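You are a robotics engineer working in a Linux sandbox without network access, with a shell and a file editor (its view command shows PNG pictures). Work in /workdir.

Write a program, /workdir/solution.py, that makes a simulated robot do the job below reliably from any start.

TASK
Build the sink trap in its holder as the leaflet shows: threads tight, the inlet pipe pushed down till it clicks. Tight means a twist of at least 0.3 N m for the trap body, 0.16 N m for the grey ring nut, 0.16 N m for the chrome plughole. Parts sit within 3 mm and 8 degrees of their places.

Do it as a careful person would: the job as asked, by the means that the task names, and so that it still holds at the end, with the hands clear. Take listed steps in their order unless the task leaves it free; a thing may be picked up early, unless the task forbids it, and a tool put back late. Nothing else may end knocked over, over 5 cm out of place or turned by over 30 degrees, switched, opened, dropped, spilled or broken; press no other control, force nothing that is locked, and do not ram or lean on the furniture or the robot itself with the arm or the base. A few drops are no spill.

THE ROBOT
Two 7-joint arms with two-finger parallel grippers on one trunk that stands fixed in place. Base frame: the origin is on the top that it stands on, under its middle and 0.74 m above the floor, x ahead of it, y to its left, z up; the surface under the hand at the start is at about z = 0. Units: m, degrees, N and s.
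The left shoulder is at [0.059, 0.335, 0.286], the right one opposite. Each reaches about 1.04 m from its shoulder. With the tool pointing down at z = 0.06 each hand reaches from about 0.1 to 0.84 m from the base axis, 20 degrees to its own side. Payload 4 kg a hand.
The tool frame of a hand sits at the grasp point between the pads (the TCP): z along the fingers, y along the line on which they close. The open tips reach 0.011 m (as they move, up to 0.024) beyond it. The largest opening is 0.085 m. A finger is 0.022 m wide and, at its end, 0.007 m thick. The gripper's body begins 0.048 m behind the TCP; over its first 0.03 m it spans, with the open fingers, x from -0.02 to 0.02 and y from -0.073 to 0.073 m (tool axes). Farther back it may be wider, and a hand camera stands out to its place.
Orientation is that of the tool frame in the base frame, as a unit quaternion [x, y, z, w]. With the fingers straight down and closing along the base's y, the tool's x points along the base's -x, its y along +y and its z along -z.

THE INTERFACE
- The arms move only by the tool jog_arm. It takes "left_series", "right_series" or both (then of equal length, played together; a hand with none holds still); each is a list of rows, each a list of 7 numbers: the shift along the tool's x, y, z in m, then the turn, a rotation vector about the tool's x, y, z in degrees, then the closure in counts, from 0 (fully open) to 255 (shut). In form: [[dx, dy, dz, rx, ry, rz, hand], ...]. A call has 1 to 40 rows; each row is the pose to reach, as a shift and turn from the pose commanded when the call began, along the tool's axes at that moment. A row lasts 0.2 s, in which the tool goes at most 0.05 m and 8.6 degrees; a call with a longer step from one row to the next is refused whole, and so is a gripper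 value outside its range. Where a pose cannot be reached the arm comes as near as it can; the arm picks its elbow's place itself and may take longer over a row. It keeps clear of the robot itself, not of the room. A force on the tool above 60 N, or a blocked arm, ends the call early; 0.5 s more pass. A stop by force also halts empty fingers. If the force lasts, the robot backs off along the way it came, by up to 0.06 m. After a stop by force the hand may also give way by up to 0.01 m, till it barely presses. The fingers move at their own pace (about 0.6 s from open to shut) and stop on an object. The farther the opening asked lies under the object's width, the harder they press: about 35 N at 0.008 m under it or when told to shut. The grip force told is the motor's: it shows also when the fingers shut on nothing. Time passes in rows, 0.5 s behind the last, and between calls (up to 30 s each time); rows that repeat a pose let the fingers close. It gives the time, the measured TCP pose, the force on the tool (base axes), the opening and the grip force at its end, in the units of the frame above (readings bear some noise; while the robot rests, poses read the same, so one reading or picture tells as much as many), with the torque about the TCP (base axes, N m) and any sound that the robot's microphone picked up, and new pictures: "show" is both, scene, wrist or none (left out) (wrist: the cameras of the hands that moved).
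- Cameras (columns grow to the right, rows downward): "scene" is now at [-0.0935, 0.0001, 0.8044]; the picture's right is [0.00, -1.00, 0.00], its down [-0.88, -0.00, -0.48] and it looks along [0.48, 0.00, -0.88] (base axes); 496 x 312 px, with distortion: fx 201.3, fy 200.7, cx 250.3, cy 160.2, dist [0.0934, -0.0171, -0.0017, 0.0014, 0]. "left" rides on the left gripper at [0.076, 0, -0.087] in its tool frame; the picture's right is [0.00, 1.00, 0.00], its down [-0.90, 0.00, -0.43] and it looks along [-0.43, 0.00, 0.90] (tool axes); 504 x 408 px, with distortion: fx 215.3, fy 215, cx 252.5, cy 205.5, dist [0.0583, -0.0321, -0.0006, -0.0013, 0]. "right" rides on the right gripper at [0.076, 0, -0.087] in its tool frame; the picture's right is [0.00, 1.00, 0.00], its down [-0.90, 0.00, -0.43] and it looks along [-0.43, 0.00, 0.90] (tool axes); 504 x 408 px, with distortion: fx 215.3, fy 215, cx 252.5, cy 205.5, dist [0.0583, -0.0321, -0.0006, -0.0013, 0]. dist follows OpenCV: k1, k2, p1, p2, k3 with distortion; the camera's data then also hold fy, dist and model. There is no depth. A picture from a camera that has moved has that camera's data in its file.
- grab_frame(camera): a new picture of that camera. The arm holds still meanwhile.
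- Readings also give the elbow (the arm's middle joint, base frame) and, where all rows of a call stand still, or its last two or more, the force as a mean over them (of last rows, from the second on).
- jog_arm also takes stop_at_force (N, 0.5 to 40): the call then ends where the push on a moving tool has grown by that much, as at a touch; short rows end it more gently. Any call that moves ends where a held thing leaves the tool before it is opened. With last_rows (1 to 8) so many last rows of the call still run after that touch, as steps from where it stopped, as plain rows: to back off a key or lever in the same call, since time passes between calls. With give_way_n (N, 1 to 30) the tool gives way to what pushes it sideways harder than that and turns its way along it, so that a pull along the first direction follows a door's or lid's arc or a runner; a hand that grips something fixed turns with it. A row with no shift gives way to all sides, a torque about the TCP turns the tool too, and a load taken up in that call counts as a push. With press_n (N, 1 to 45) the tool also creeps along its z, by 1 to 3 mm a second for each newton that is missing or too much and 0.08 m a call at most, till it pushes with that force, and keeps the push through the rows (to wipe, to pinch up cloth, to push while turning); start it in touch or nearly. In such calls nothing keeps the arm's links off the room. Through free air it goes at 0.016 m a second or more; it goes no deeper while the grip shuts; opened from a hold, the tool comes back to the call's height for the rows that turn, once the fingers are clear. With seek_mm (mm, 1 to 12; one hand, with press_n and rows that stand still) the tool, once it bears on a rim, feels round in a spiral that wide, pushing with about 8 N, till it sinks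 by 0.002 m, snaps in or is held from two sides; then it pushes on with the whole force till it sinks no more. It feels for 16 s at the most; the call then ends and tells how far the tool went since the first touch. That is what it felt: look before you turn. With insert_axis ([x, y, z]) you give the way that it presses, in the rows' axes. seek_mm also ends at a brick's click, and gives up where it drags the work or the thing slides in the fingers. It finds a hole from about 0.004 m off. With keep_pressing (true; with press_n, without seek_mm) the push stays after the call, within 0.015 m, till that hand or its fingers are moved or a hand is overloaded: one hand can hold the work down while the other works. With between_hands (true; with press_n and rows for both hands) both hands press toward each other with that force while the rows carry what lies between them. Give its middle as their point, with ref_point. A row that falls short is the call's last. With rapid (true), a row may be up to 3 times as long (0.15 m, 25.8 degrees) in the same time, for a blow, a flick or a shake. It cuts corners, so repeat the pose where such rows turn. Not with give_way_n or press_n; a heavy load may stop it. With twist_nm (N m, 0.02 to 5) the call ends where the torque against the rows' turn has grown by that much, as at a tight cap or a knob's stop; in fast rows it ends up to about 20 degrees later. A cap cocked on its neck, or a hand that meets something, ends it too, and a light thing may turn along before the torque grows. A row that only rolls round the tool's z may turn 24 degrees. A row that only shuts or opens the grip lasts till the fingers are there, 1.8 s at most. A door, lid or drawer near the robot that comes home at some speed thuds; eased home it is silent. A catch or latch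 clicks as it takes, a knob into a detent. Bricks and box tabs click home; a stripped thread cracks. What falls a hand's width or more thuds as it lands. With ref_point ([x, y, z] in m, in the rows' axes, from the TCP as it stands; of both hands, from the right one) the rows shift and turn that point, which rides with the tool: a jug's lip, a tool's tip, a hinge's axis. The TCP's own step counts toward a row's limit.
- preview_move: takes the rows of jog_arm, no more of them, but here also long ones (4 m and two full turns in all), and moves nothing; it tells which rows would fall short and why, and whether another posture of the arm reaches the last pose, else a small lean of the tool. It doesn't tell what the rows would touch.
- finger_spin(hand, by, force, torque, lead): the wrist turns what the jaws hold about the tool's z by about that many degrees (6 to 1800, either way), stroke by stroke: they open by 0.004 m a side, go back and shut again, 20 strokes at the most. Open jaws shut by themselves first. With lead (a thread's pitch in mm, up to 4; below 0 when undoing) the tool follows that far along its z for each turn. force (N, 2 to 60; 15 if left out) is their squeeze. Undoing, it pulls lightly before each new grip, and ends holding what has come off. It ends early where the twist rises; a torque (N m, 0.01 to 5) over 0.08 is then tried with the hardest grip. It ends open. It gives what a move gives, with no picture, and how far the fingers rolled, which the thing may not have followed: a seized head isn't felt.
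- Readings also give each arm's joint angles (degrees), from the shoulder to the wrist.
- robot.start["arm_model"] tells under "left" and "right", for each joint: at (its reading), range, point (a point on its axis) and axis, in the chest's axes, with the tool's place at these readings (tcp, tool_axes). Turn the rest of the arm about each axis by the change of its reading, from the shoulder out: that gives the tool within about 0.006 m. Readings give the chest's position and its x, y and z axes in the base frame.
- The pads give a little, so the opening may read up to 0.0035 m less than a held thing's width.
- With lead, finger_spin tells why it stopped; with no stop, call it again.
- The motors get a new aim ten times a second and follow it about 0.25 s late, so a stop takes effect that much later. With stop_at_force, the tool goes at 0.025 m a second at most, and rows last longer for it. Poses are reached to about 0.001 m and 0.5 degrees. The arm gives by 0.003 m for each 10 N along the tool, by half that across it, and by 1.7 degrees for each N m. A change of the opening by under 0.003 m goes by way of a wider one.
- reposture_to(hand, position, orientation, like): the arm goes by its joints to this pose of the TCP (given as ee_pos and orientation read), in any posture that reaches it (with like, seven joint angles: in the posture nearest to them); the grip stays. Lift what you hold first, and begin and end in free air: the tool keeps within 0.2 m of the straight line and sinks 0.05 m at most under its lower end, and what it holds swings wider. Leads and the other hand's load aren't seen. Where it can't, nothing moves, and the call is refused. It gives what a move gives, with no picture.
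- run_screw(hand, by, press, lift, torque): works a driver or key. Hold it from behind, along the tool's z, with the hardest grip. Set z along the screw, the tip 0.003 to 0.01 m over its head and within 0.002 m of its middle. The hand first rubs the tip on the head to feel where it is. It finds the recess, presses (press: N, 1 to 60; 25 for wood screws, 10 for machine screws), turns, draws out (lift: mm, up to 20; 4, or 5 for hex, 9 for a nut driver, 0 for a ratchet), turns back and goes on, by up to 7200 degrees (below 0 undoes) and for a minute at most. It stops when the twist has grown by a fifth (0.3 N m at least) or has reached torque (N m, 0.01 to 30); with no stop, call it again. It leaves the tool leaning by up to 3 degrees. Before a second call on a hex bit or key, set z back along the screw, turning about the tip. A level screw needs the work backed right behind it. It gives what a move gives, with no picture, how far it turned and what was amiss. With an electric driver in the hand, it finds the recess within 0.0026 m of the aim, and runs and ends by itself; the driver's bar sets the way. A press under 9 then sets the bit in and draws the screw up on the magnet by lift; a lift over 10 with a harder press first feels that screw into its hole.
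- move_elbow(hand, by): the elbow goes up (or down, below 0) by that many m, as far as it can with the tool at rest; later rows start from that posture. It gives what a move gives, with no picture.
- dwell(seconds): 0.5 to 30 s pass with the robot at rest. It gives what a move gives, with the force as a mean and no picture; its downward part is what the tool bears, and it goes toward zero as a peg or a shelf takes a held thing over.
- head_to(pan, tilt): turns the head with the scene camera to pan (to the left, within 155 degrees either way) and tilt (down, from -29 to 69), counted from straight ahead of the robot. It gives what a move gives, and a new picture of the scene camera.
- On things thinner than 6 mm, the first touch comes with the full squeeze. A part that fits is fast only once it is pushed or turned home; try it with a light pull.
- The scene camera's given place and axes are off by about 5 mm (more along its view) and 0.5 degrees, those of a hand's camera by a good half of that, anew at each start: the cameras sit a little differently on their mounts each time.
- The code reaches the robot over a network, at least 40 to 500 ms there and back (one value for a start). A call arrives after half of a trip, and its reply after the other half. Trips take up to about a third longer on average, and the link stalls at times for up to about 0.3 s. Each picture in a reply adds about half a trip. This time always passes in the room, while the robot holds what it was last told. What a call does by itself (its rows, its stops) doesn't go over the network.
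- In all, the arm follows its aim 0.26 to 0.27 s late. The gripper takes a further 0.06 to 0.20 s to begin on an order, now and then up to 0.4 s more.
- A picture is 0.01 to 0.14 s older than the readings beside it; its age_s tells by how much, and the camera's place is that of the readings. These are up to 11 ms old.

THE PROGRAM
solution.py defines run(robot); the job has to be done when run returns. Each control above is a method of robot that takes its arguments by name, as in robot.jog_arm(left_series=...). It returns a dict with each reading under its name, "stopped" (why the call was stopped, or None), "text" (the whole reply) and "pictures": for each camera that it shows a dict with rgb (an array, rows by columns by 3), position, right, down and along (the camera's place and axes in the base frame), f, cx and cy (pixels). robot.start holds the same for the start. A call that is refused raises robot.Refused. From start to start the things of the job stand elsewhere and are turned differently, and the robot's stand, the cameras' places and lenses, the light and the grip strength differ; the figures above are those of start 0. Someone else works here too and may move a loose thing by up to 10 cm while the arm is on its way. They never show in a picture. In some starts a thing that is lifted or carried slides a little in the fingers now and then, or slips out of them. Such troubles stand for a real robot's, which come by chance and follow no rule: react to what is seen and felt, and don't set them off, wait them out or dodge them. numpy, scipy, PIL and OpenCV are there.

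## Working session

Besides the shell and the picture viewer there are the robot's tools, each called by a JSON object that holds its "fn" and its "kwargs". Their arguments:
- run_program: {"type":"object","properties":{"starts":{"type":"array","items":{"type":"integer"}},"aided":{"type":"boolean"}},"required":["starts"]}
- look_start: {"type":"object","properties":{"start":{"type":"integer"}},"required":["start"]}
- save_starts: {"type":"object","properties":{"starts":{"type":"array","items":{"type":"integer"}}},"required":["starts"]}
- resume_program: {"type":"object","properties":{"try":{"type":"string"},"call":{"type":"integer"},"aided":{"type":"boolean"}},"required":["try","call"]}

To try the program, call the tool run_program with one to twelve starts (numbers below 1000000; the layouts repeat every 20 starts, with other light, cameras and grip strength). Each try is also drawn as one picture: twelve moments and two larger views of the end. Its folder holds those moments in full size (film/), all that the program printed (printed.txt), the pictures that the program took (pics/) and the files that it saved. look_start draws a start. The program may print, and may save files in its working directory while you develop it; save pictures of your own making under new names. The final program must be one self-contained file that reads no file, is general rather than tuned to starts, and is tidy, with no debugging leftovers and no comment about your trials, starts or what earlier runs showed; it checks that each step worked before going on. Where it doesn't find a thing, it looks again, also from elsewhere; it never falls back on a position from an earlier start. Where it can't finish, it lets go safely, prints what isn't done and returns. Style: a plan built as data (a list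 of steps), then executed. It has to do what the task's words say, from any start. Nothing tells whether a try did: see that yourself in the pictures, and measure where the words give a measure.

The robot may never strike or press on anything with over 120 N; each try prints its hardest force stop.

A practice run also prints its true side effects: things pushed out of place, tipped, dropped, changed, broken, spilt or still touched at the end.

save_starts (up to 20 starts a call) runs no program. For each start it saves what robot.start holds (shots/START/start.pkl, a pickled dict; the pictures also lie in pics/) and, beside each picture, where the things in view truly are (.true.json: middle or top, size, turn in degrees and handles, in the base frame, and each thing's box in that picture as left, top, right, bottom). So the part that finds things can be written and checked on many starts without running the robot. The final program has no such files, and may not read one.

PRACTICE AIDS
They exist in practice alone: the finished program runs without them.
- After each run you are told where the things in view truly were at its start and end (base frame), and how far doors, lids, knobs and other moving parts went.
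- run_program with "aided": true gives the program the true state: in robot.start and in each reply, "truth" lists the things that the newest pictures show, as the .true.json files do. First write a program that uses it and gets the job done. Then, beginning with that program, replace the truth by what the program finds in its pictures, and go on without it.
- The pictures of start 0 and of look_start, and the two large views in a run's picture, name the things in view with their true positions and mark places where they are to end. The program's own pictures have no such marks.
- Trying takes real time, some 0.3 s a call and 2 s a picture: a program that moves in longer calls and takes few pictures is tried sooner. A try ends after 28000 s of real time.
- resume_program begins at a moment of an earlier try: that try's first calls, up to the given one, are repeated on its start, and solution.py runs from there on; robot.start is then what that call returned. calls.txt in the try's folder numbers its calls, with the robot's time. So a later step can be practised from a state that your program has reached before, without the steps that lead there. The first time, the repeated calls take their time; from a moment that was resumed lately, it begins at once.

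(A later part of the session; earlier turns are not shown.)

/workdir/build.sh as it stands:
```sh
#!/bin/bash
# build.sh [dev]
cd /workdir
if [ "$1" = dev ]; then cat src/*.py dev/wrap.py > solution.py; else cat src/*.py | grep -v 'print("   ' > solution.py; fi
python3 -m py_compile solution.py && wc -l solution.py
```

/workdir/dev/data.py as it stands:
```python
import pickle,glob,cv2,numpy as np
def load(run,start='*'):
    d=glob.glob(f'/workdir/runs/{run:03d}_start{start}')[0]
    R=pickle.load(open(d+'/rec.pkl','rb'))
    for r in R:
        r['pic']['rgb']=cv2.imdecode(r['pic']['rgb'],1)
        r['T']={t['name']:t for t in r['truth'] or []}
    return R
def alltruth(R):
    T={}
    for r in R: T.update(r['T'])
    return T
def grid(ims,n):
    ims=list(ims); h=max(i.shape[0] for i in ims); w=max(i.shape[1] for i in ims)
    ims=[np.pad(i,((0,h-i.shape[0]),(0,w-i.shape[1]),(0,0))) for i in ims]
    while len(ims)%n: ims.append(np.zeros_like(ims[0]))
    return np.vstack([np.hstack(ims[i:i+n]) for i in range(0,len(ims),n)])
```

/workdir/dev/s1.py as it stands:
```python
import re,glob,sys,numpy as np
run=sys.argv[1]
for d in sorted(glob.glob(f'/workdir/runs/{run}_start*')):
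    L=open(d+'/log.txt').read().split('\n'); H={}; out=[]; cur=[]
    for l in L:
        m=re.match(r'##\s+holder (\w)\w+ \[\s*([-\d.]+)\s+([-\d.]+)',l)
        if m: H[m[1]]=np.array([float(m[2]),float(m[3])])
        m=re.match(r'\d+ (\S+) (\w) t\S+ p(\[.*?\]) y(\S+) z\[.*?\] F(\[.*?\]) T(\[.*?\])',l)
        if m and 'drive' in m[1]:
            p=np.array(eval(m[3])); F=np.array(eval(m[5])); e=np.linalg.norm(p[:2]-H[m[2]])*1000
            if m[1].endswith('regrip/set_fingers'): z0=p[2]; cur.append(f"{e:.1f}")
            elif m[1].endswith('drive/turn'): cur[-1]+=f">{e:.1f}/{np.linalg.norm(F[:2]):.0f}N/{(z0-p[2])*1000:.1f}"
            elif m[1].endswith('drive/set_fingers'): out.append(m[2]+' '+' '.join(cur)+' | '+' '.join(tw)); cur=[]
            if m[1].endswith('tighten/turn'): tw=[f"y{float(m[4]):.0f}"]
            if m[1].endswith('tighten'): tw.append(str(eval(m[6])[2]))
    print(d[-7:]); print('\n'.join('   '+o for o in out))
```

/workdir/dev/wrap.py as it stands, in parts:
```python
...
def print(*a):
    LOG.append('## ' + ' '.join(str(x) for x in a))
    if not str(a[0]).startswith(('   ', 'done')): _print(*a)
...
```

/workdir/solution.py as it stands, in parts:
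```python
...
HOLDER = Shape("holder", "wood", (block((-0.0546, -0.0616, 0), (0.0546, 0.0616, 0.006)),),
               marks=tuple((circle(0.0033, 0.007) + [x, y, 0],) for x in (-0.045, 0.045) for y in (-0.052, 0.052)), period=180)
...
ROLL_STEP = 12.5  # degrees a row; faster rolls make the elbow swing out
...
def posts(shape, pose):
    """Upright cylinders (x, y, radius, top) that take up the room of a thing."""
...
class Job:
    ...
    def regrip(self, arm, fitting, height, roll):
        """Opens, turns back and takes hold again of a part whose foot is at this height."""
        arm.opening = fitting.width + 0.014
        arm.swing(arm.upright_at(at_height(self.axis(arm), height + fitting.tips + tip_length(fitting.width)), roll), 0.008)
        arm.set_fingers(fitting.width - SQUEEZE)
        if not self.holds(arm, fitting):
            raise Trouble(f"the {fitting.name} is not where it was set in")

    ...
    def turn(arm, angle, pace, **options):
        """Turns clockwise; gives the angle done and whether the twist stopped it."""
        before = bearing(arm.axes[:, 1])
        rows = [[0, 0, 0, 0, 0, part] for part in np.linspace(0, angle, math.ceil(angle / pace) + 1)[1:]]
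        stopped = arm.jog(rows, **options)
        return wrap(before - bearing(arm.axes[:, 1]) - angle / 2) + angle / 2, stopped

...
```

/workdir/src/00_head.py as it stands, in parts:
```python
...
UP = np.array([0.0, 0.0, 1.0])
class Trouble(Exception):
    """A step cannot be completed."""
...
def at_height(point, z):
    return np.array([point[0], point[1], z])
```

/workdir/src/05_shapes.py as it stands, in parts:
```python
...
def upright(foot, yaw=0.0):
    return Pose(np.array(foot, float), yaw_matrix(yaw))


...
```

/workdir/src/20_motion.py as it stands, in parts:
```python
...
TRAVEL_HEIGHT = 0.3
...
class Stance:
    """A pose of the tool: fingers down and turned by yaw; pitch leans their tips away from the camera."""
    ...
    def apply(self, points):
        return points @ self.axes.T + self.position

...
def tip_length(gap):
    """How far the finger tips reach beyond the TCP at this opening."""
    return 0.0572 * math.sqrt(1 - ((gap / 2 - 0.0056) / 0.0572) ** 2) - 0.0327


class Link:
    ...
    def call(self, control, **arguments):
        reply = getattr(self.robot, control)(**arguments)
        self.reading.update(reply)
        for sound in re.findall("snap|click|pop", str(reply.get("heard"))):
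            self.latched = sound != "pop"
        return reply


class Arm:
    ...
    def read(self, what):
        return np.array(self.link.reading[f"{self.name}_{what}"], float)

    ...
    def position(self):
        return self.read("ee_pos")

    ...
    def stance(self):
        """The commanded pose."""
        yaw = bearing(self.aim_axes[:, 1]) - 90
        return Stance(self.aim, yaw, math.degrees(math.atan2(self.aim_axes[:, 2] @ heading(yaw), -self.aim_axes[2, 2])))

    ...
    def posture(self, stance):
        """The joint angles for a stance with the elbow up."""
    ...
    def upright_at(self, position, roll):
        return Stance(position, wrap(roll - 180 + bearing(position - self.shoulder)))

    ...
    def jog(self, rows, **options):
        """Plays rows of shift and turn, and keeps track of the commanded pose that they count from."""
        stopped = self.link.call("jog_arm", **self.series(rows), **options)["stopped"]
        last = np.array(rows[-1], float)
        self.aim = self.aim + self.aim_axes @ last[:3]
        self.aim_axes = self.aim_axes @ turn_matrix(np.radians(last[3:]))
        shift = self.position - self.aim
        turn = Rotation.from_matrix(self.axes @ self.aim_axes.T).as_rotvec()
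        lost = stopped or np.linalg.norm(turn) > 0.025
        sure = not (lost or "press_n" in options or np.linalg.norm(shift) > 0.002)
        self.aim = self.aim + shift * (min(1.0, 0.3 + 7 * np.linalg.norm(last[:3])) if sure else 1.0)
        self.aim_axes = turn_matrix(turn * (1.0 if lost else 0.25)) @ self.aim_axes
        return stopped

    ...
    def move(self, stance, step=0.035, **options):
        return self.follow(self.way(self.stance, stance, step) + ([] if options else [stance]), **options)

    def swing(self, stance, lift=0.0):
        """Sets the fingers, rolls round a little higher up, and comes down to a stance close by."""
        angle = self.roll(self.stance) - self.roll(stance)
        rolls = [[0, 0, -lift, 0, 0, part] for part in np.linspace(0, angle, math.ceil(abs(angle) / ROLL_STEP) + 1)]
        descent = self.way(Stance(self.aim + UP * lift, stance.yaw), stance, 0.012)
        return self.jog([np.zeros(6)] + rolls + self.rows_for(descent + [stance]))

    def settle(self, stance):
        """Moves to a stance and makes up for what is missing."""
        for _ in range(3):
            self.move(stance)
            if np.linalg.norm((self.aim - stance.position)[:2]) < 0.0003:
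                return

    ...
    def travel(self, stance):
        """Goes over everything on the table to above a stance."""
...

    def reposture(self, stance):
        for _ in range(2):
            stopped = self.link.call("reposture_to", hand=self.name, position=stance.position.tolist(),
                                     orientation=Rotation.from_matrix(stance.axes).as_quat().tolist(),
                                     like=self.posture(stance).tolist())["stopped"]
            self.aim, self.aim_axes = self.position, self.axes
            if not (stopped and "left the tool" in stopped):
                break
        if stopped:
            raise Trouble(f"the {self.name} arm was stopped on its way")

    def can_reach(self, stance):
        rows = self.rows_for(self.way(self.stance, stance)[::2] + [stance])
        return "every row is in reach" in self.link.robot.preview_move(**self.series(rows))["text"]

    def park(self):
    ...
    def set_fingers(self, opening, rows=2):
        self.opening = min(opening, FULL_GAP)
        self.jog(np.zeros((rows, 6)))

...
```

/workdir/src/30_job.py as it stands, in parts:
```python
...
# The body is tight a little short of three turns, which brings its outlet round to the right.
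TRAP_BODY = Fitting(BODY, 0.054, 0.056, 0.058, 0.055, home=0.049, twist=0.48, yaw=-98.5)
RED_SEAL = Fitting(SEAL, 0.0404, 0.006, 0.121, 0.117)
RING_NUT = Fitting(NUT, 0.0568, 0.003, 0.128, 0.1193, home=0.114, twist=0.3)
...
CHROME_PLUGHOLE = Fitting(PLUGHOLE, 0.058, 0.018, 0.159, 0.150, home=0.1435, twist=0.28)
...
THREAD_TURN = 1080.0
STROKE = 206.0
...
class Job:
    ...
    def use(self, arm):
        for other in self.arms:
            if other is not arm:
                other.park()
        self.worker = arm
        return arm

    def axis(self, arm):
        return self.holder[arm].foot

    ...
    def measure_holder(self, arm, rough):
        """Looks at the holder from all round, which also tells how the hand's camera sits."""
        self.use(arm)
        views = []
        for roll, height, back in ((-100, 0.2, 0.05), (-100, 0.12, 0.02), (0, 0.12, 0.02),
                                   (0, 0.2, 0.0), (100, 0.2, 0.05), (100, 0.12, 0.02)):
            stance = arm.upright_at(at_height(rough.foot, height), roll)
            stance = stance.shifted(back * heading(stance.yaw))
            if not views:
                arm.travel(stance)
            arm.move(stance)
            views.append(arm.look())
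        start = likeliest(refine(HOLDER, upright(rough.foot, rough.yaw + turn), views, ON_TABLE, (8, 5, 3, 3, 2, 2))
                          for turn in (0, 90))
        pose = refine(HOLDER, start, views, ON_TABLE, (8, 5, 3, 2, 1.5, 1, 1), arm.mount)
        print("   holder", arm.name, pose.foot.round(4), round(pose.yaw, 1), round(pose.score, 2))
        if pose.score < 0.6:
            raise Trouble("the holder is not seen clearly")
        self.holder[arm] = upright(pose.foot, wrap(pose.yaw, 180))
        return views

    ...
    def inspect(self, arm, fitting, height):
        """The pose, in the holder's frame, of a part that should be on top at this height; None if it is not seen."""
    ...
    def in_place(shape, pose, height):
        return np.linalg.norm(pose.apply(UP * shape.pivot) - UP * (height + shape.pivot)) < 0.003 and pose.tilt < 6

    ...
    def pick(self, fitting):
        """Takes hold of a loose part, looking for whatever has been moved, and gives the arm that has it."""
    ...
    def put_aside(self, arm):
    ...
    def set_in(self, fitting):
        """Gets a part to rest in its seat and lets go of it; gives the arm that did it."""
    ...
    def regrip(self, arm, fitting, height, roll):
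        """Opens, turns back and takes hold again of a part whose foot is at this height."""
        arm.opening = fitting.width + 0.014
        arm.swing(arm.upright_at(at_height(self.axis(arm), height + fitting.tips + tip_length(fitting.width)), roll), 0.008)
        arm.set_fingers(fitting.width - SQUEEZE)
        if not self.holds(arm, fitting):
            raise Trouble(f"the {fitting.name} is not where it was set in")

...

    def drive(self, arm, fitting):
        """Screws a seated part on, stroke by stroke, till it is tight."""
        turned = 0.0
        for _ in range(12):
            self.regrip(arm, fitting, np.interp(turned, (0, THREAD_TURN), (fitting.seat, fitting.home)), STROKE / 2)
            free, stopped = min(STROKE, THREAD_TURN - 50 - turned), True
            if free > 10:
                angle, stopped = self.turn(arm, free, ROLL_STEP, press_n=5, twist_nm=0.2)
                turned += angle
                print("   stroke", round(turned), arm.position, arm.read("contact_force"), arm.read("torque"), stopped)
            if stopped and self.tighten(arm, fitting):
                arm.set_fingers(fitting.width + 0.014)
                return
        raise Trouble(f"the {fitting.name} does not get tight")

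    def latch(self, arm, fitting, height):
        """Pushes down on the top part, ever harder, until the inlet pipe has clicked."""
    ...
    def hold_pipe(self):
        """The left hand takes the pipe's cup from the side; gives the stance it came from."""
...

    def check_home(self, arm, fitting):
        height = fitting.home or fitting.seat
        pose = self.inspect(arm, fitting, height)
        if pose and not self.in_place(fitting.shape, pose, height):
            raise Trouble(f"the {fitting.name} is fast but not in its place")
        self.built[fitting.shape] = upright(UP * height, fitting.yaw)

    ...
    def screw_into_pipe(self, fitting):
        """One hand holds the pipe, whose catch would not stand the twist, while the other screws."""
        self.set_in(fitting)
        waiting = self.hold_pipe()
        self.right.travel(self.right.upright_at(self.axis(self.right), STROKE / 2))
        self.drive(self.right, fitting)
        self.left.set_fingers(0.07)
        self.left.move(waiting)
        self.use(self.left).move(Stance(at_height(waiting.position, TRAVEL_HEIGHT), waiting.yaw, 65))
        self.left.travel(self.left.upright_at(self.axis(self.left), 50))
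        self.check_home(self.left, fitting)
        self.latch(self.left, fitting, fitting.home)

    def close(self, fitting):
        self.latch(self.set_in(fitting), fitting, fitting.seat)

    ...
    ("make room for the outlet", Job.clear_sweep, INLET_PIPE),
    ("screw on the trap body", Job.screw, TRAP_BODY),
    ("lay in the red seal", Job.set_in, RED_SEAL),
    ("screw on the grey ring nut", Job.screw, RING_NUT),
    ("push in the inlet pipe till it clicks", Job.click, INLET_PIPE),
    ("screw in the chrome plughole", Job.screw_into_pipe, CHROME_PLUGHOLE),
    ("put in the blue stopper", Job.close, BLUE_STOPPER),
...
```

```bash
cd /workdir && python3 - <<'E'
def sub(f,a,b,n=1):
    s=open(f).read(); assert s.count(a)==n,(f,a,s.count(a)); open(f,'w').write(s.replace(a,b))
M='src/20_motion.py'; J='src/30_job.py'
sub(M,'''        sure = not (lost or "press_n" in options or np.linalg.norm(shift) > 0.002)
''','''        sure = not (lost or "press_n" in options or np.linalg.norm(shift) > 0.002)
        if "press_n" in options and not (stopped or "seek_mm" in options):
            shift = shift * UP  # sideways the tool has only given way
''')
sub(M,'''    def reposture(self, stance):
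        for _ in range(2):
            stopped = self.link.call("reposture_to", hand=self.name, position=stance.position.tolist(),
                                     orientation=Rotation.from_matrix(stance.axes).as_quat().tolist(),
                                     like=self.posture(stance).tolist())["stopped"]
            self.aim, self.aim_axes = self.position, self.axes
            if not (stopped and "left the tool" in stopped):
                break
        if stopped:
            raise Trouble(f"the {self.name} arm was stopped on its way")
''','''    def reposture(self, stance):
        """Goes to a stance by the joints; where no way is found, it raises the elbow and tries again."""
        for _ in range(4):
            try:
                stopped = self.link.call("reposture_to", hand=self.name, position=stance.position.tolist(),
                                         orientation=Rotation.from_matrix(stance.axes).as_quat().tolist(),
                                         like=self.posture(stance).tolist())["stopped"]
                if not (stopped and "left the tool" in stopped):
                    break
            except self.link.robot.Refused:
                self.link.call("move_elbow", hand=self.name, by=0.1)
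        self.aim, self.aim_axes = self.position, self.axes
        if np.linalg.norm(self.position - stance.position) > 0.02:
            raise Trouble(f"the {self.name} arm cannot change its posture")
''')
sub(J,"stance = arm.upright_at(at_height(rough.foot, height), roll)","stance = arm.upright_at(at_height(rough.foot, height), roll * arm.side)")
sub(J,"yaw=-98.5","yaw=-97.5")
sub(J,'''        arm.opening = fitting.width + 0.014
        arm.swing(arm.upright_at(at_height(self.axis(arm), height + fitting.tips + tip_length(fitting.width)), roll), 0.008)
''','''        stance = arm.upright_at(at_height(self.axis(arm), height + fitting.tips + tip_length(fitting.width)), roll)
        arm.opening = fitting.width + 0.014
        arm.swing(stance, 0.008)
        if np.linalg.norm(arm.position - stance.position) > 0.001:
            arm.settle(stance)
''')
sub(J,'''    def drive(self, arm, fitting):
        """Screws a seated part on, stroke by stroke, till it is tight."""
        turned = 0.0
''','''    def drive(self, arm, fitting, height):
        """Screws a part on from this height, stroke by stroke, till it is tight."""
        turned = np.interp(height, (fitting.home, fitting.seat), (THREAD_TURN, 0))
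''')
s=open(J).read()
a=s.index("    def check_home("); b=s.index("    def close(")
s=s[:a]+'''    def drive_into_pipe(self, arm, fitting, height):
        """One hand holds the pipe, whose catch would not stand the twist, while the other screws."""
        waiting = self.hold_pipe()
        self.right.travel(self.right.upright_at(self.axis(self.right), STROKE / 2))
        self.drive(self.right, fitting, height)
        self.left.set_fingers(0.07)
        self.left.move(waiting)
        self.use(self.left).move(Stance(at_height(waiting.position, TRAVEL_HEIGHT), waiting.yaw, 65))
        self.left.travel(self.left.upright_at(self.axis(self.left), 50))
        self.latch(self.left, fitting, fitting.home)

    def height_left(self, fitting, height):
        """How far a part that has been made fast is seen to stand above the height where it belongs."""
        pose = self.inspect(self.worker, fitting, height) or upright(UP * height)
        excess = pose.apply(UP * fitting.shape.pivot)[2] - fitting.shape.pivot - height
        if not self.in_place(fitting.shape, pose, height + max(excess, 0.0)):
            raise Trouble(f"the {fitting.name} is fast but not in its place")
        self.built[fitting.shape] = upright(UP * height, fitting.yaw)
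        return excess

    # ------------------------------------------------------------ steps

    def clear_sweep(self, fitting):
        """Moves a tall part out of the circle that the outlet sweeps."""
        pose = self.loose.get(fitting.shape)
        if pose and np.linalg.norm(pose.foot - self.axis(self.left)) < 0.1:
            self.put_aside(self.pick(fitting))

    def screw(self, fitting, drive):
        self.set_in(fitting)
        height = fitting.seat
        for _ in range(3):
            drive(self, fitting, height)
            excess = self.height_left(fitting, fitting.home)
            if excess < 0.0015:
                return
            height = fitting.home + excess - 0.001
        raise Trouble(f"the {fitting.name} is tight but not fully on")

    def click(self, fitting):
        self.link.latched = False
        self.latch(self.set_in(fitting), fitting, fitting.seat)
        if self.height_left(fitting, fitting.seat) > 0.003:
            raise Trouble(f"the {fitting.name} has clicked but stands too high")

'''+s[b:]
s=s.replace('''    def drive(self, arm, fitting, height):
        """Screws a part on from this height, stroke by stroke, till it is tight."""
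''','''    def drive(self, fitting, height):
        """Screws a part on from this height, stroke by stroke, till it is tight."""
        arm = self.worker
''').replace('''    def drive_into_pipe(self, arm, fitting, height):''','''    def drive_into_pipe(self, fitting, height):''').replace('''        self.right.travel(self.right.upright_at(self.axis(self.right), STROKE / 2))
        self.drive(self.right, fitting, height)
''','''        self.worker = self.right
        self.right.travel(self.right.upright_at(self.axis(self.right), STROKE / 2))
        self.drive(fitting, height)
''').replace("Job.screw, TRAP_BODY)","Job.screw, TRAP_BODY, Job.drive)").replace("Job.screw, RING_NUT)","Job.screw, RING_NUT, Job.drive)").replace("Job.screw_into_pipe, CHROME_PLUGHOLE)","Job.screw, CHROME_PLUGHOLE, Job.drive_into_pipe)")
open(J,'w').write(s)
E
./build.sh dev && sed -n '/def hold_pipe/,$p' src/30_job.py | head -120; grep -h "holder" runs/037_start42/log.txt | grep '##'
```

```text
1640 solution.py
    def hold_pipe(self):
        """The left hand takes the pipe's cup from the side; gives the stance it came from."""
        arm = self.use(self.left)
        cup = at_height(self.axis(arm), CUP_HEIGHT)
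        for yaw in range(-90, -140, -5):
            stance, waiting = (Stance(cup - short * heading(yaw), yaw, 89) for short in (0.007, 0.085))
            if min(np.linalg.norm((each.wrist - arm.shoulder)[:2]) for each in (stance, waiting)) > 0.265:
                break
        arm.rise(TRAVEL_HEIGHT)
        arm.opening = 0.07
        arm.travel(Stance(waiting.position, yaw, 65))
        arm.settle(waiting)
        stopped = arm.move(stance, 0.01, stop_at_force=6)
        if not stopped:
            arm.settle(stance)
            arm.set_fingers(INLET_PIPE.width - SQUEEZE, 3)
        if stopped or not self.holds(arm, INLET_PIPE):
            raise Trouble("the left hand cannot take hold of the pipe")
        # Turned back into the middle of the holder's play, the catch bears none of the twist.
        arm.jog([[0, 0, 0, -angle, 0, 0] for angle in (1, 2, 3)], ref_point=[0, 0, 0.007])
        return waiting

    def drive_into_pipe(self, fitting, height):
        """One hand holds the pipe, whose catch would not stand the twist, while the other screws."""
        waiting = self.hold_pipe()
        self.worker = self.right
        self.right.travel(self.right.upright_at(self.axis(self.right), STROKE / 2))
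        self.drive(fitting, height)
        self.left.set_fingers(0.07)
        self.left.move(waiting)
        self.use(self.left).move(Stance(at_height(waiting.position, TRAVEL_HEIGHT), waiting.yaw, 65))
        self.left.travel(self.left.upright_at(self.axis(self.left), 50))
        self.latch(self.left, fitting, fitting.home)

    def height_left(self, fitting, height):
        """How far a part that has been made fast is seen to stand above the height where it belongs."""
        pose = self.inspect(self.worker, fitting, height) or upright(UP * height)
        excess = pose.apply(UP * fitting.shape.pivot)[2] - fitting.shape.pivot - height
        if not self.in_place(fitting.shape, pose, height + max(excess, 0.0)):
            raise Trouble(f"the {fitting.name} is fast but not in its place")
        self.built[fitting.shape] = upright(UP * height, fitting.yaw)
        return excess

    # ------------------------------------------------------------ steps

    def clear_sweep(self, fitting):
        """Moves a tall part out of the circle that the outlet sweeps."""
        pose = self.loose.get(fitting.shape)
        if pose and np.linalg.norm(pose.foot - self.axis(self.left)) < 0.1:
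            self.put_aside(self.pick(fitting))

    def screw(self, fitting, drive):
        self.set_in(fitting)
        height = fitting.seat
        for _ in range(3):
            drive(self, fitting, height)
            excess = self.height_left(fitting, fitting.home)
            if excess < 0.0015:
                return
            height = fitting.home + excess - 0.001
        raise Trouble(f"the {fitting.name} is tight but not fully on")

    def click(self, fitting):
        self.link.latched = False
        self.latch(self.set_in(fitting), fitting, fitting.seat)
        if self.height_left(fitting, fitting.seat) > 0.003:
            raise Trouble(f"the {fitting.name} has clicked but stands too high")

    def close(self, fitting):
        self.latch(self.set_in(fitting), fitting, fitting.seat)

    def withdraw(self):
        """Puts down what is held and takes both hands away."""
        if self.held:
            self.put_aside(self.worker)
        for arm in sorted(self.arms, key=lambda each: abs(each.stance.pitch)):
            if arm.read("finger_force") > 5:
                arm.set_fingers(arm.gap + 0.02)
            arm.park()


PLAN = [
    ("find the holder and the parts", Job.survey),
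    ("set the trap bottom into the holder", Job.set_in, TRAP_BOTTOM),
    ("lay the black ring over its thread", Job.set_in, BLACK_RING),
    ("make room for the outlet", Job.clear_sweep, INLET_PIPE),
    ("screw on the trap body", Job.screw, TRAP_BODY, Job.drive),
    ("lay in the red seal", Job.set_in, RED_SEAL),
    ("screw on the grey ring nut", Job.screw, RING_NUT, Job.drive),
    ("push in the inlet pipe till it clicks", Job.click, INLET_PIPE),
    ("screw in the chrome plughole", Job.screw, CHROME_PLUGHOLE, Job.drive_into_pipe),
    ("put in the blue stopper", Job.close, BLUE_STOPPER),
]


def run(robot):
    job = Job(robot)
    for index, (task, action, *arguments) in enumerate(PLAN):
        try:
            action(job, *arguments)
        except (Trouble, robot.Refused) as trouble:
            print(f"stopped because {trouble}; not done: " + "; ".join(step[0] for step in PLAN[index:]))
            break
        print(f"done: {task}")
    try:
        job.withdraw()
    except (Trouble, robot.Refused) as trouble:
        print(f"the hands are not parked because {trouble}")
##    holder right [ 0.3674 -0.03    0.    ] -0.1 1.0
##    holder left [ 0.3682 -0.0299  0.    ] 0.1 0.99
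## done: find the holder and the parts
## done: set the trap bottom into the holder
```

```bash
cd /workdir && cat > dev/x4.py <<'E'

def test(job):
    rest = Stance(np.array([0.25, -0.62, 0.36]), -150)
    job.right.reposture(rest)
    job.link.call("move_elbow", hand="right", by=0.1)
    job.right.travel(job.right.upright_at(np.array([0.36,-0.1,0.3]), 100))
    job.right.travel(job.right.upright_at(np.array([0.36,-0.1,0.3]), -100))
    job.link.call("move_elbow", hand="right", by=0.1)
PLAN = [("test", test)]
E
cat src/*.py dev/x4.py dev/wrap.py > solution.py; python3 - <<'E'
import sys; sys.path.insert(0,'/workdir/dev')
from data import *
R=load(37,42); print({r['cam']:r['mount'].round(5).tolist() for r in R[:30]}); print(R[30]['holder'])
E
```

```text
{'left': [-0.00187, 0.00114, 0.00291, -0.0043, 0.00193, 0.00281], 'right': [0.0, 0.0, 0.0, 0.0, 0.0, 0.0]}
{'right': (array([ 0.36737014, -0.03000858,  0.        ]), -0.09995805521418787), 'left': (array([ 0.36824229, -0.02987785,  0.        ]), 0.11276947745359679)}
```

{"fn": "resume_program", "kwargs": {"try": "037_start45", "call": 33}}

```text
start 45: the program ran to its end; ended at 93 s after 9 calls; force stops 0; side effects: none; picture: runs/038_start45/film.png
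truly, at the start (base frame, m): trap bottom middle [0.231, -0.194, 0.026], turned 131.0 degrees; black sealing ring middle [0.334, 0.064, 0.012], turned -57.0 degrees; red seal middle [0.18, -0.027, 0.006], turned -55.0 degrees; blue stopper middle [0.388, -0.328, 0.014], turned 23.0 degrees; trap body middle [0.455, 0.192, 0.036], turned -77.0 degrees; grey ring nut middle [0.472, -0.053, 0.009], turned 127.0 degrees; inlet pipe middle [0.383, -0.212, 0.036], turned -19.0 degrees; chrome plughole middle [0.349, -0.456, 0.014], turned -111.0 degrees; trap leaflet middle [0.632, -0.141, 0.133], turned -91.0 degrees; seal rest middle [0.334, 0.064, 0.005], turned -57.0 degrees
truly, at the end (base frame, m): trap bottom middle [0.231, -0.194, 0.026], turned 131.0 degrees; black sealing ring middle [0.334, 0.064, 0.012], turned -57.0 degrees; red seal middle [0.18, -0.027, 0.006], turned -55.0 degrees; blue stopper middle [0.388, -0.328, 0.014], turned 23.0 degrees; trap body middle [0.455, 0.192, 0.036], turned -77.0 degrees; grey ring nut middle [0.472, -0.053, 0.009], turned 127.0 degrees; inlet pipe middle [0.383, -0.212, 0.036], turned -19.0 degrees; chrome plughole middle [0.349, -0.456, 0.014], turned -111.0 degrees; cross handle middle [0.368, 0.44, 0.142], turned -90.0 degrees; dark peg middle [0.258, -0.718, 0.065], turned -90.0 degrees; pale dowel middle [0.258, -0.668, 0.049], turned -90.0 degrees; pale dowel middle [0.208, -0.668, 0.049], turned -90.0 degrees; pale dowel middle [0.158, -0.668, 0.049], turned -90.0 degrees; pale dowel middle [0.208, -0.718, 0.049], turned -90.0 degrees; brass tap head middle [0.368, 0.44, 0.111], turned -90.0 degrees; pale dowel middle [0.158, -0.718, 0.049], turned -90.0 degrees
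```

```bash
cd /workdir && sed -E 's/ z\[.*J\[/ J[/' runs/038_start45/log.txt | cut -c1-260; cat runs/038_start45/calls.txt | tail -12; python3 - <<'E'
import sys; sys.path.insert(0,'/workdir/dev')
from data import *
R=load(37,42); print({r['cam']:r['mount'].round(5).tolist() for r in R})
E
```

```text
1 test/reposture r t70.5 p[0.2489, -0.6215, 0.3624] y-149.9 J[-110, 12, -64, 90, 11, 85, 75] 
2 test/reposture r t74.2 p[0.2498, -0.6197, 0.3599] y-149.8 J[-57, 5, 0, 92, 0, 84, 87] 
3 test r t75.0 p[0.2499, -0.6198, 0.3597] y-149.8 J[-57, 5, 0, 92, 0, 84, 87] right hand out of reach, approached as far as the arm can: row 1
4 test/travel/go/move r t79.6 p[0.3609, -0.1004, 0.2994] y-42.5 J[4, 15, -42, 95, 10, 74, 90] 
5 test/travel/go/move r t85.8 p[0.3603, -0.1005, 0.3005] y118.2 J[28, 11, -11, 96, 2, 73, -101] 
6 test r t86.7 p[0.3603, -0.1005, 0.3004] y118.2 J[28, 11, -11, 96, 2, 73, -101] right hand out of reach, approached as far as the arm can: row 1
## done: test
7 withdraw/park/travel/go/move r t91.2 p[0.2495, -0.6185, 0.3608] y-150.0 J[-40, 4, 19, 92, -2, 84, 89] 
8 withdraw/park/reposture r t92.7 p[0.25, -0.62, 0.3604] y-150.1 J[-55, 5, 2, 92, 0, 84, 87] 
30 60.6 s jog_arm
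31 60.6 s grab_frame
32 64.0 s jog_arm
33 68.2 s jog_arm
34 70.5 s move_elbow
35 74.2 s reposture_to
36 75.0 s move_elbow
37 79.6 s jog_arm
38 85.8 s jog_arm
39 86.7 s move_elbow
40 91.2 s jog_arm
41 92.7 s reposture_to
{'left': [-0.00187, 0.00114, 0.00291, -0.0043, 0.00193, 0.00281], 'right': [-0.00098, -0.00034, 0.00217, 0.00103, 0.00486, -0.00281]}
```

```bash
cd /workdir && cat > dev/x5.py <<'E'

def test(job):
    job.left.mount[:] = [-0.00187, 0.00114, 0.00291, -0.0043, 0.00193, 0.00281]
    job.right.mount[:] = [-0.00098, -0.00034, 0.00217, 0.00103, 0.00486, -0.00281]
    job.holder = {job.right: upright([0.36737, -0.03001, 0], -0.1), job.left: upright([0.36824, -0.02988, 0], 0.1)}
    job.fixed = posts(HOLDER, job.holder[job.left]); job.link.latched = True
    f = CHROME_PLUGHOLE
    for _ in range(3):
        excess = job.height_left(f, f.home)
        if excess < 0.0015: return
        job.drive_into_pipe(f, f.home + excess - 0.001)
PLAN = [("test", test)]
E
cat src/*.py dev/x5.py dev/wrap.py > solution.py
```

```text
(no output)
```

{"fn": "resume_program", "kwargs": {"try": "037_start42", "call": 326}}

```text
start 42: the program ran to its end; ended at 850 s after 9 calls; force stops 1, the hardest at 73 N; side effects: none; picture: runs/039_start42/film.png
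truly, at the start (base frame, m): trap bottom middle [0.24, -0.005, 0.026], turned -61.0 degrees; black sealing ring middle [0.307, 0.116, 0.012], turned -113.0 degrees; red seal middle [0.251, 0.25, 0.006], turned 127.0 degrees; blue stopper middle [0.169, -0.222, 0.014], turned -20.0 degrees; trap body middle [0.462, 0.202, 0.036], turned 130.0 degrees; grey ring nut middle [0.437, 0.079, 0.009], turned -72.0 degrees; inlet pipe middle [0.421, -0.195, 0.036], turned 72.0 degrees; chrome plughole middle [0.306, -0.138, 0.014], turned 151.0 degrees; trap leaflet middle [0.631, -0.044, 0.133], turned -90.0 degrees; cross handle middle [0.368, 0.54, 0.142], turned -90.0 degrees; red scrap tray middle [0.298, 0.36, 0.009], turned -90.0 degrees; brass tap head middle [0.368, 0.54, 0.111], turned -90.0 degrees; seal rest middle [0.307, 0.116, 0.005], turned -113.0 degrees; tap leaflet middle [0.631, 0.52, 0.133], turned -90.0 degrees
truly, at the end (base frame, m): trap bottom middle [0.362, -0.033, 0.039], turned -32.0 degrees; black sealing ring middle [0.307, 0.116, 0.012], turned -113.0 degrees; blue stopper middle [0.169, -0.222, 0.014], turned -20.0 degrees; trap body middle [0.469, 0.201, 0.036], turned 131.0 degrees; grey ring nut middle [0.469, -0.061, 0.009], turned -163.0 degrees; inlet pipe middle [0.346, -0.037, 0.065], turned 107.0 degrees; chrome plughole middle [0.319, -0.044, 0.098], turned -122.0 degrees; cross handle middle [0.368, 0.54, 0.142], turned -90.0 degrees; brass tap head middle [0.368, 0.54, 0.111], turned -90.0 degrees; dark peg middle [0.258, -0.618, 0.065], turned -90.0 degrees; pale dowel middle [0.208, -0.618, 0.049], turned -90.0 degrees; pale dowel middle [0.258, -0.568, 0.049], turned -90.0 degrees; pale dowel middle [0.208, -0.568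, 0.049], turned -90.0 degrees; pale dowel middle [0.158, -0.618, 0.049], turned -90.0 degrees; pale dowel middle [0.158, -0.568, 0.049], turned -90.0 degrees; dowel block middle [0.208, -0.593, 0.013], turned -90.0 degrees
stopped because row 12 steps farther than a row can; nothing moved; not done: test
```

```bash
cd /workdir && cat > dev/x6.py <<'E'

# ---- experiment: the first pass on each thread is cut short
_drive = Job.drive
CUT = set()
def _drive2(job, fitting, height):
    if fitting in CUT: return _drive(job, fitting, height)
    CUT.add(fitting); arm = job.worker; turned = 0
    for _ in range(3):
        job.regrip(arm, fitting, np.interp(turned, (0, THREAD_TURN), (fitting.seat, fitting.home)), STROKE / 2)
        turned += job.turn(arm, STROKE, ROLL_STEP, press_n=5, twist_nm=0.2)[0]
    arm.set_fingers(fitting.width + 0.014)
Job.drive = _drive2
PLAN = [tuple(_drive2 if x is _drive else x for x in step) for step in PLAN]
E
cat src/*.py dev/x6.py dev/wrap.py > solution.py; python3 -m py_compile solution.py; sed -i 's/if m and .drive. in m\[1\]:/if m and "drive" in m[1] and not m[1].split("\/")[-2].startswith("hold"):/; s/m\[1\].endswith(.drive\/turn.)/m[1].endswith(("drive\/turn","_drive2\/turn"))/; s/m\[1\].endswith(.drive\/set_fingers.)/m[1].endswith(("drive\/set_fingers","_drive2\/set_fingers"))/; s/out=\[\]; cur=\[\]/out=[]; cur=[]; tw=[]/' dev/s1.py
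```

```text
(no output)
```

{"fn": "run_program", "kwargs": {"starts": [32,33,34,36,37,38], "aided": true}}

```text
start 32: the program ran to its end; ended at 997 s after 480 calls; force stops 0; side effects: none; picture: runs/040_start32/film.png
truly, at the start (base frame, m): trap bottom middle [0.229, 0.085, 0.026], turned 86.0 degrees; black sealing ring middle [0.264, -0.011, 0.012], turned -108.0 degrees; red seal middle [0.349, 0.018, 0.006], turned 160.0 degrees; blue stopper middle [0.408, -0.254, 0.014], turned -86.0 degrees; trap body middle [0.389, 0.151, 0.036], turned 2.0 degrees; grey ring nut middle [0.324, -0.254, 0.009], turned 12.0 degrees; inlet pipe middle [0.235, -0.121, 0.036], turned 102.0 degrees; chrome plughole middle [0.379, -0.409, 0.014], turned 123.0 degrees; trap leaflet middle [0.6, -0.165, 0.133], turned -88.0 degrees; tap leaflet middle [0.632, 0.42, 0.133], turned -90.0 degrees; cross handle middle [0.368, 0.44, 0.142], turned -90.0 degrees; red scrap tray middle [0.298, 0.26, 0.009], turned -90.0 degrees; brass tap head middle [0.368, 0.44, 0.111], turned -90.0 degrees; seal rest middle [0.264, -0.011, 0.005], turned -108.0 degrees
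truly, at the end (base frame, m): trap bottom middle [0.368, -0.13, 0.032], turned 93.0 degrees; blue stopper middle [0.408, -0.254, 0.014], turned -86.0 degrees; trap body middle [0.369, -0.144, 0.085], turned -87.0 degrees; grey ring nut middle [0.368, -0.13, 0.123], turned 38.0 degrees; inlet pipe middle [0.368, -0.13, 0.123], turned 127.0 degrees; chrome plughole middle [0.368, -0.13, 0.16], turned -89.0 degrees; cross handle middle [0.368, 0.44, 0.142], turned -90.0 degrees; dark peg middle [0.258, -0.718, 0.065], turned -90.0 degrees; pale dowel middle [0.258, -0.668, 0.049], turned -90.0 degrees; pale dowel middle [0.208, -0.668, 0.049], turned -90.0 degrees; pale dowel middle [0.158, -0.668, 0.049], turned -90.0 degrees; pale dowel middle [0.208, -0.718, 0.049], turned -90.0 degrees; brass tap head middle [0.368, 0.44, 0.111], turned -90.0 degrees; pale dowel middle [0.158, -0.718, 0.049], turned -90.0 degrees; dowel block middle [0.208, -0.693, 0.013], turned -90.0 degrees; rack foot middle [0.31, -0.785, 0.02], turned -90.0 degrees
stopped because the left hand cannot take hold of the pipe; not done: screw in the chrome plughole; put in the blue stopper

start 33: the program ran to its end; ended at 1196 s after 539 calls; force stops 0; side effects: none; picture: runs/040_start33/film.png
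truly, at the start (base frame, m): trap bottom middle [0.405, 0.128, 0.026], turned -173.0 degrees; black sealing ring middle [0.348, 0.008, 0.012], turned -98.0 degrees; red seal middle [0.423, 0.048, 0.006], turned -180.0 degrees; blue stopper middle [0.199, -0.127, 0.014], turned 176.0 degrees; trap body middle [0.156, 0.053, 0.036], turned 142.0 degrees; grey ring nut middle [0.283, -0.191, 0.009], turned 0.0 degrees; inlet pipe middle [0.358, -0.289, 0.036], turned -71.0 degrees; chrome plughole middle [0.443, -0.1, 0.014], turned 119.0 degrees; trap leaflet middle [0.608, -0.1, 0.133], turned -92.0 degrees; seal rest middle [0.348, 0.008, 0.005], turned -98.0 degrees; red scrap tray middle [0.298, 0.26, 0.009], turned -90.0 degrees; cross handle middle [0.368, 0.44, 0.142], turned -90.0 degrees; brass tap head middle [0.368, 0.44, 0.111], turned -90.0 degrees; tap leaflet middle [0.632, 0.42, 0.133], turned -90.0 degrees
truly, at the end (base frame, m): trap bottom middle [0.369, -0.13, 0.032], turned -149.0 degrees; blue stopper middle [0.199, -0.127, 0.014], turned 176.0 degrees; trap body middle [0.369, -0.144, 0.085], turned -90.0 degrees; grey ring nut middle [0.369, -0.13, 0.123], turned 112.0 degrees; inlet pipe middle [0.369, -0.13, 0.123], turned -48.0 degrees; chrome plughole middle [0.369, -0.13, 0.16], turned -155.0 degrees; cross handle middle [0.368, 0.44, 0.142], turned -90.0 degrees; dark peg middle [0.258, -0.718, 0.065], turned -90.0 degrees; pale dowel middle [0.258, -0.668, 0.049], turned -90.0 degrees; pale dowel middle [0.208, -0.668, 0.049], turned -90.0 degrees; pale dowel middle [0.158, -0.668, 0.049], turned -90.0 degrees; pale dowel middle [0.208, -0.718, 0.049], turned -90.0 degrees; brass tap head middle [0.368, 0.44, 0.111], turned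 -90.0 degrees; pale dowel middle [0.158, -0.718, 0.049], turned -90.0 degrees; dowel block middle [0.208, -0.693, 0.013], turned -90.0 degrees; rack foot middle [0.31, -0.785, 0.02], turned -90.0 degrees
stopped because the left hand cannot take hold of the pipe; not done: screw in the chrome plughole; put in the blue stopper

start 34: the program ran to its end; ended at 1097 s after 507 calls; force stops 0; side effects: none; picture: runs/040_start34/film.png
truly, at the start (base frame, m): trap bottom middle [0.357, 0.143, 0.026], turned -109.0 degrees; black sealing ring middle [0.278, 0.033, 0.012], turned -75.0 degrees; red seal middle [0.386, 0.067, 0.006], turned -84.0 degrees; blue stopper middle [0.236, -0.38, 0.014], turned 11.0 degrees; trap body middle [0.418, -0.021, 0.036], turned 4.0 degrees; grey ring nut middle [0.344, -0.2, 0.009], turned -108.0 degrees; inlet pipe middle [0.187, -0.128, 0.036], turned 152.0 degrees; chrome plughole middle [0.187, -0.215, 0.014], turned 155.0 degrees; trap leaflet middle [0.582, -0.08, 0.133], turned -90.0 degrees; tap leaflet middle [0.582, 0.47, 0.133], turned -90.0 degrees; cross handle middle [0.318, 0.49, 0.142], turned -90.0 degrees; brass tap head middle [0.318, 0.49, 0.111], turned -90.0 degrees; red scrap tray middle [0.248, 0.31, 0.009], turned -90.0 degrees; seal rest middle [0.278, 0.033, 0.005], turned -75.0 degrees
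truly, at the end (base frame, m): trap bottom middle [0.318, -0.08, 0.032], turned -87.0 degrees; blue stopper middle [0.318, -0.079, 0.176], turned 84.0 degrees; trap body middle [0.319, -0.094, 0.085], turned -87.0 degrees; grey ring nut middle [0.318, -0.08, 0.123], turned -92.0 degrees; inlet pipe middle [0.318, -0.08, 0.123], turned 167.0 degrees; chrome plughole middle [0.318, -0.08, 0.157], turned 171.0 degrees; cross handle middle [0.318, 0.49, 0.142], turned -90.0 degrees; brass tap head middle [0.318, 0.49, 0.111], turned -90.0 degrees; dark peg middle [0.208, -0.668, 0.065], turned -90.0 degrees; pale dowel middle [0.208, -0.618, 0.049], turned -90.0 degrees; pale dowel middle [0.158, -0.618, 0.049], turned -90.0 degrees; pale dowel middle [0.158, -0.668, 0.049], turned -90.0 degrees; pale dowel middle [0.108, -0.618, 0.049], turned -90.0 degrees; pale dowel middle [0.108, -0.668, 0.049], turned -90.0 degrees; dowel block middle [0.158, -0.643, 0.013], turned -90.0 degrees; rack foot middle [0.26, -0.735, 0.02], turned -90.0 degrees

start 36: the program ran to its end; ended at 1182 s after 584 calls; force stops 0; side effects: none; picture: runs/040_start36/film.png
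truly, at the start (base frame, m): trap bottom middle [0.247, -0.054, 0.026], turned 103.0 degrees; black sealing ring middle [0.281, 0.106, 0.012], turned -95.0 degrees; red seal middle [0.216, 0.248, 0.006], turned -75.0 degrees; blue stopper middle [0.371, -0.159, 0.014], turned -8.0 degrees; trap body middle [0.392, 0.218, 0.036], turned 65.0 degrees; grey ring nut middle [0.451, -0.059, 0.009], turned 140.0 degrees; inlet pipe middle [0.199, -0.252, 0.036], turned -65.0 degrees; chrome plughole middle [0.294, -0.371, 0.014], turned -60.0 degrees; trap leaflet middle [0.622, -0.029, 0.133], turned -93.0 degrees; seal rest middle [0.281, 0.106, 0.005], turned -95.0 degrees; red scrap tray middle [0.298, 0.36, 0.009], turned -90.0 degrees; cross handle middle [0.368, 0.54, 0.142], turned -90.0 degrees; brass tap head middle [0.368, 0.54, 0.111], turned -90.0 degrees; tap leaflet middle [0.632, 0.52, 0.133], turned -90.0 degrees
truly, at the end (base frame, m): trap bottom middle [0.368, -0.03, 0.032], turned 93.0 degrees; blue stopper middle [0.371, -0.159, 0.014], turned -8.0 degrees; trap body middle [0.369, -0.044, 0.085], turned -86.0 degrees; grey ring nut middle [0.368, -0.03, 0.123], turned -163.0 degrees; inlet pipe middle [0.368, -0.031, 0.123], turned -35.0 degrees; chrome plughole middle [0.368, -0.031, 0.157], turned 11.0 degrees; cross handle middle [0.368, 0.54, 0.142], turned -90.0 degrees; brass tap head middle [0.368, 0.54, 0.111], turned -90.0 degrees; dark peg middle [0.258, -0.618, 0.065], turned -90.0 degrees; pale dowel middle [0.208, -0.618, 0.049], turned -90.0 degrees; pale dowel middle [0.258, -0.568, 0.049], turned -90.0 degrees; pale dowel middle [0.208, -0.568, 0.049], turned -90.0 degrees; pale dowel middle [0.158, -0.618, 0.049], turned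 -90.0 degrees; pale dowel middle [0.158, -0.568, 0.049], turned -90.0 degrees; dowel block middle [0.208, -0.593, 0.013], turned -90.0 degrees; rack foot middle [0.31, -0.685, 0.02], turned -90.0 degrees
stopped because the inlet pipe does not click; not done: screw in the chrome plughole; put in the blue stopper

start 37: the program ran to its end; ended at 890 s after 470 calls; force stops 0; side effects: none; picture: runs/040_start37/film.png
truly, at the start (base frame, m): trap bottom middle [0.194, -0.201, 0.026], turned -52.0 degrees; black sealing ring middle [0.277, 0.137, 0.012], turned -80.0 degrees; red seal middle [0.323, 0.216, 0.006], turned -11.0 degrees; blue stopper middle [0.364, -0.293, 0.014], turned 3.0 degrees; trap body middle [0.406, 0.097, 0.036], turned -37.0 degrees; grey ring nut middle [0.443, -0.146, 0.009], turned 44.0 degrees; inlet pipe middle [0.246, -0.034, 0.036], turned 175.0 degrees; chrome plughole middle [0.463, -0.264, 0.014], turned 125.0 degrees; seal rest middle [0.277, 0.137, 0.005], turned -80.0 degrees; trap leaflet middle [0.631, -0.035, 0.133], turned -89.0 degrees; red scrap tray middle [0.298, 0.36, 0.009], turned -90.0 degrees; cross handle middle [0.368, 0.54, 0.142], turned -90.0 degrees; brass tap head middle [0.368, 0.54, 0.111], turned -90.0 degrees
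truly, at the end (base frame, m): trap bottom middle [0.368, -0.03, 0.032], turned -27.0 degrees; blue stopper middle [0.369, -0.029, 0.176], turned 32.0 degrees; trap body middle [0.369, -0.044, 0.085], turned -87.0 degrees; grey ring nut middle [0.368, -0.03, 0.123], turned 111.0 degrees; inlet pipe middle [0.368, -0.03, 0.123], turned 163.0 degrees; chrome plughole middle [0.368, -0.03, 0.157], turned 168.0 degrees; cross handle middle [0.368, 0.54, 0.142], turned -90.0 degrees; brass tap head middle [0.368, 0.54, 0.111], turned -90.0 degrees; dark peg middle [0.258, -0.618, 0.065], turned -90.0 degrees; pale dowel middle [0.208, -0.618, 0.049], turned -90.0 degrees; pale dowel middle [0.258, -0.568, 0.049], turned -90.0 degrees; pale dowel middle [0.208, -0.568, 0.049], turned -90.0 degrees; pale dowel middle [0.158, -0.618, 0.049], turned -90.0 degrees; pale dowel middle [0.158, -0.568, 0.049], turned -90.0 degrees; dowel block middle [0.208, -0.593, 0.013], turned -90.0 degrees; rack foot middle [0.31, -0.685, 0.02], turned -90.0 degrees

start 38: the program ran to its end; ended at 1069 s after 487 calls; force stops 0; side effects: none; picture: runs/040_start38/film.png
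truly, at the start (base frame, m): trap bottom middle [0.425, -0.234, 0.026], turned -14.0 degrees; black sealing ring middle [0.173, -0.018, 0.012], turned -124.0 degrees; red seal middle [0.274, 0.055, 0.006], turned 75.0 degrees; blue stopper middle [0.302, -0.168, 0.014], turned 80.0 degrees; trap body middle [0.331, 0.158, 0.036], turned -152.0 degrees; grey ring nut middle [0.198, -0.279, 0.009], turned 55.0 degrees; inlet pipe middle [0.332, -0.262, 0.036], turned -108.0 degrees; chrome plughole middle [0.449, -0.008, 0.014], turned -78.0 degrees; trap leaflet middle [0.625, -0.059, 0.133], turned -91.0 degrees; pale dowel middle [0.258, -0.618, 0.049], turned -90.0 degrees
truly, at the end (base frame, m): trap bottom middle [0.368, -0.08, 0.032], turned 33.0 degrees; blue stopper middle [0.367, -0.08, 0.176], turned 140.0 degrees; trap body middle [0.368, -0.094, 0.085], turned -88.0 degrees; grey ring nut middle [0.368, -0.08, 0.123], turned 83.0 degrees; inlet pipe middle [0.368, -0.08, 0.123], turned -92.0 degrees; chrome plughole middle [0.368, -0.08, 0.157], turned -78.0 degrees; cross handle middle [0.368, 0.49, 0.142], turned -90.0 degrees; dark peg middle [0.258, -0.668, 0.065], turned -90.0 degrees; pale dowel middle [0.258, -0.618, 0.049], turned -90.0 degrees; brass tap head middle [0.368, 0.49, 0.111], turned -90.0 degrees; pale dowel middle [0.208, -0.618, 0.049], turned -90.0 degrees; pale dowel middle [0.208, -0.668, 0.049], turned -90.0 degrees; pale dowel middle [0.158, -0.618, 0.049], turned -90.0 degrees; pale dowel middle [0.158, -0.668, 0.049], turned -90.0 degrees; dowel block middle [0.208, -0.643, 0.013], turned -90.0 degrees; rack foot middle [0.31, -0.735, 0.02], turned -90.0 degrees
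```

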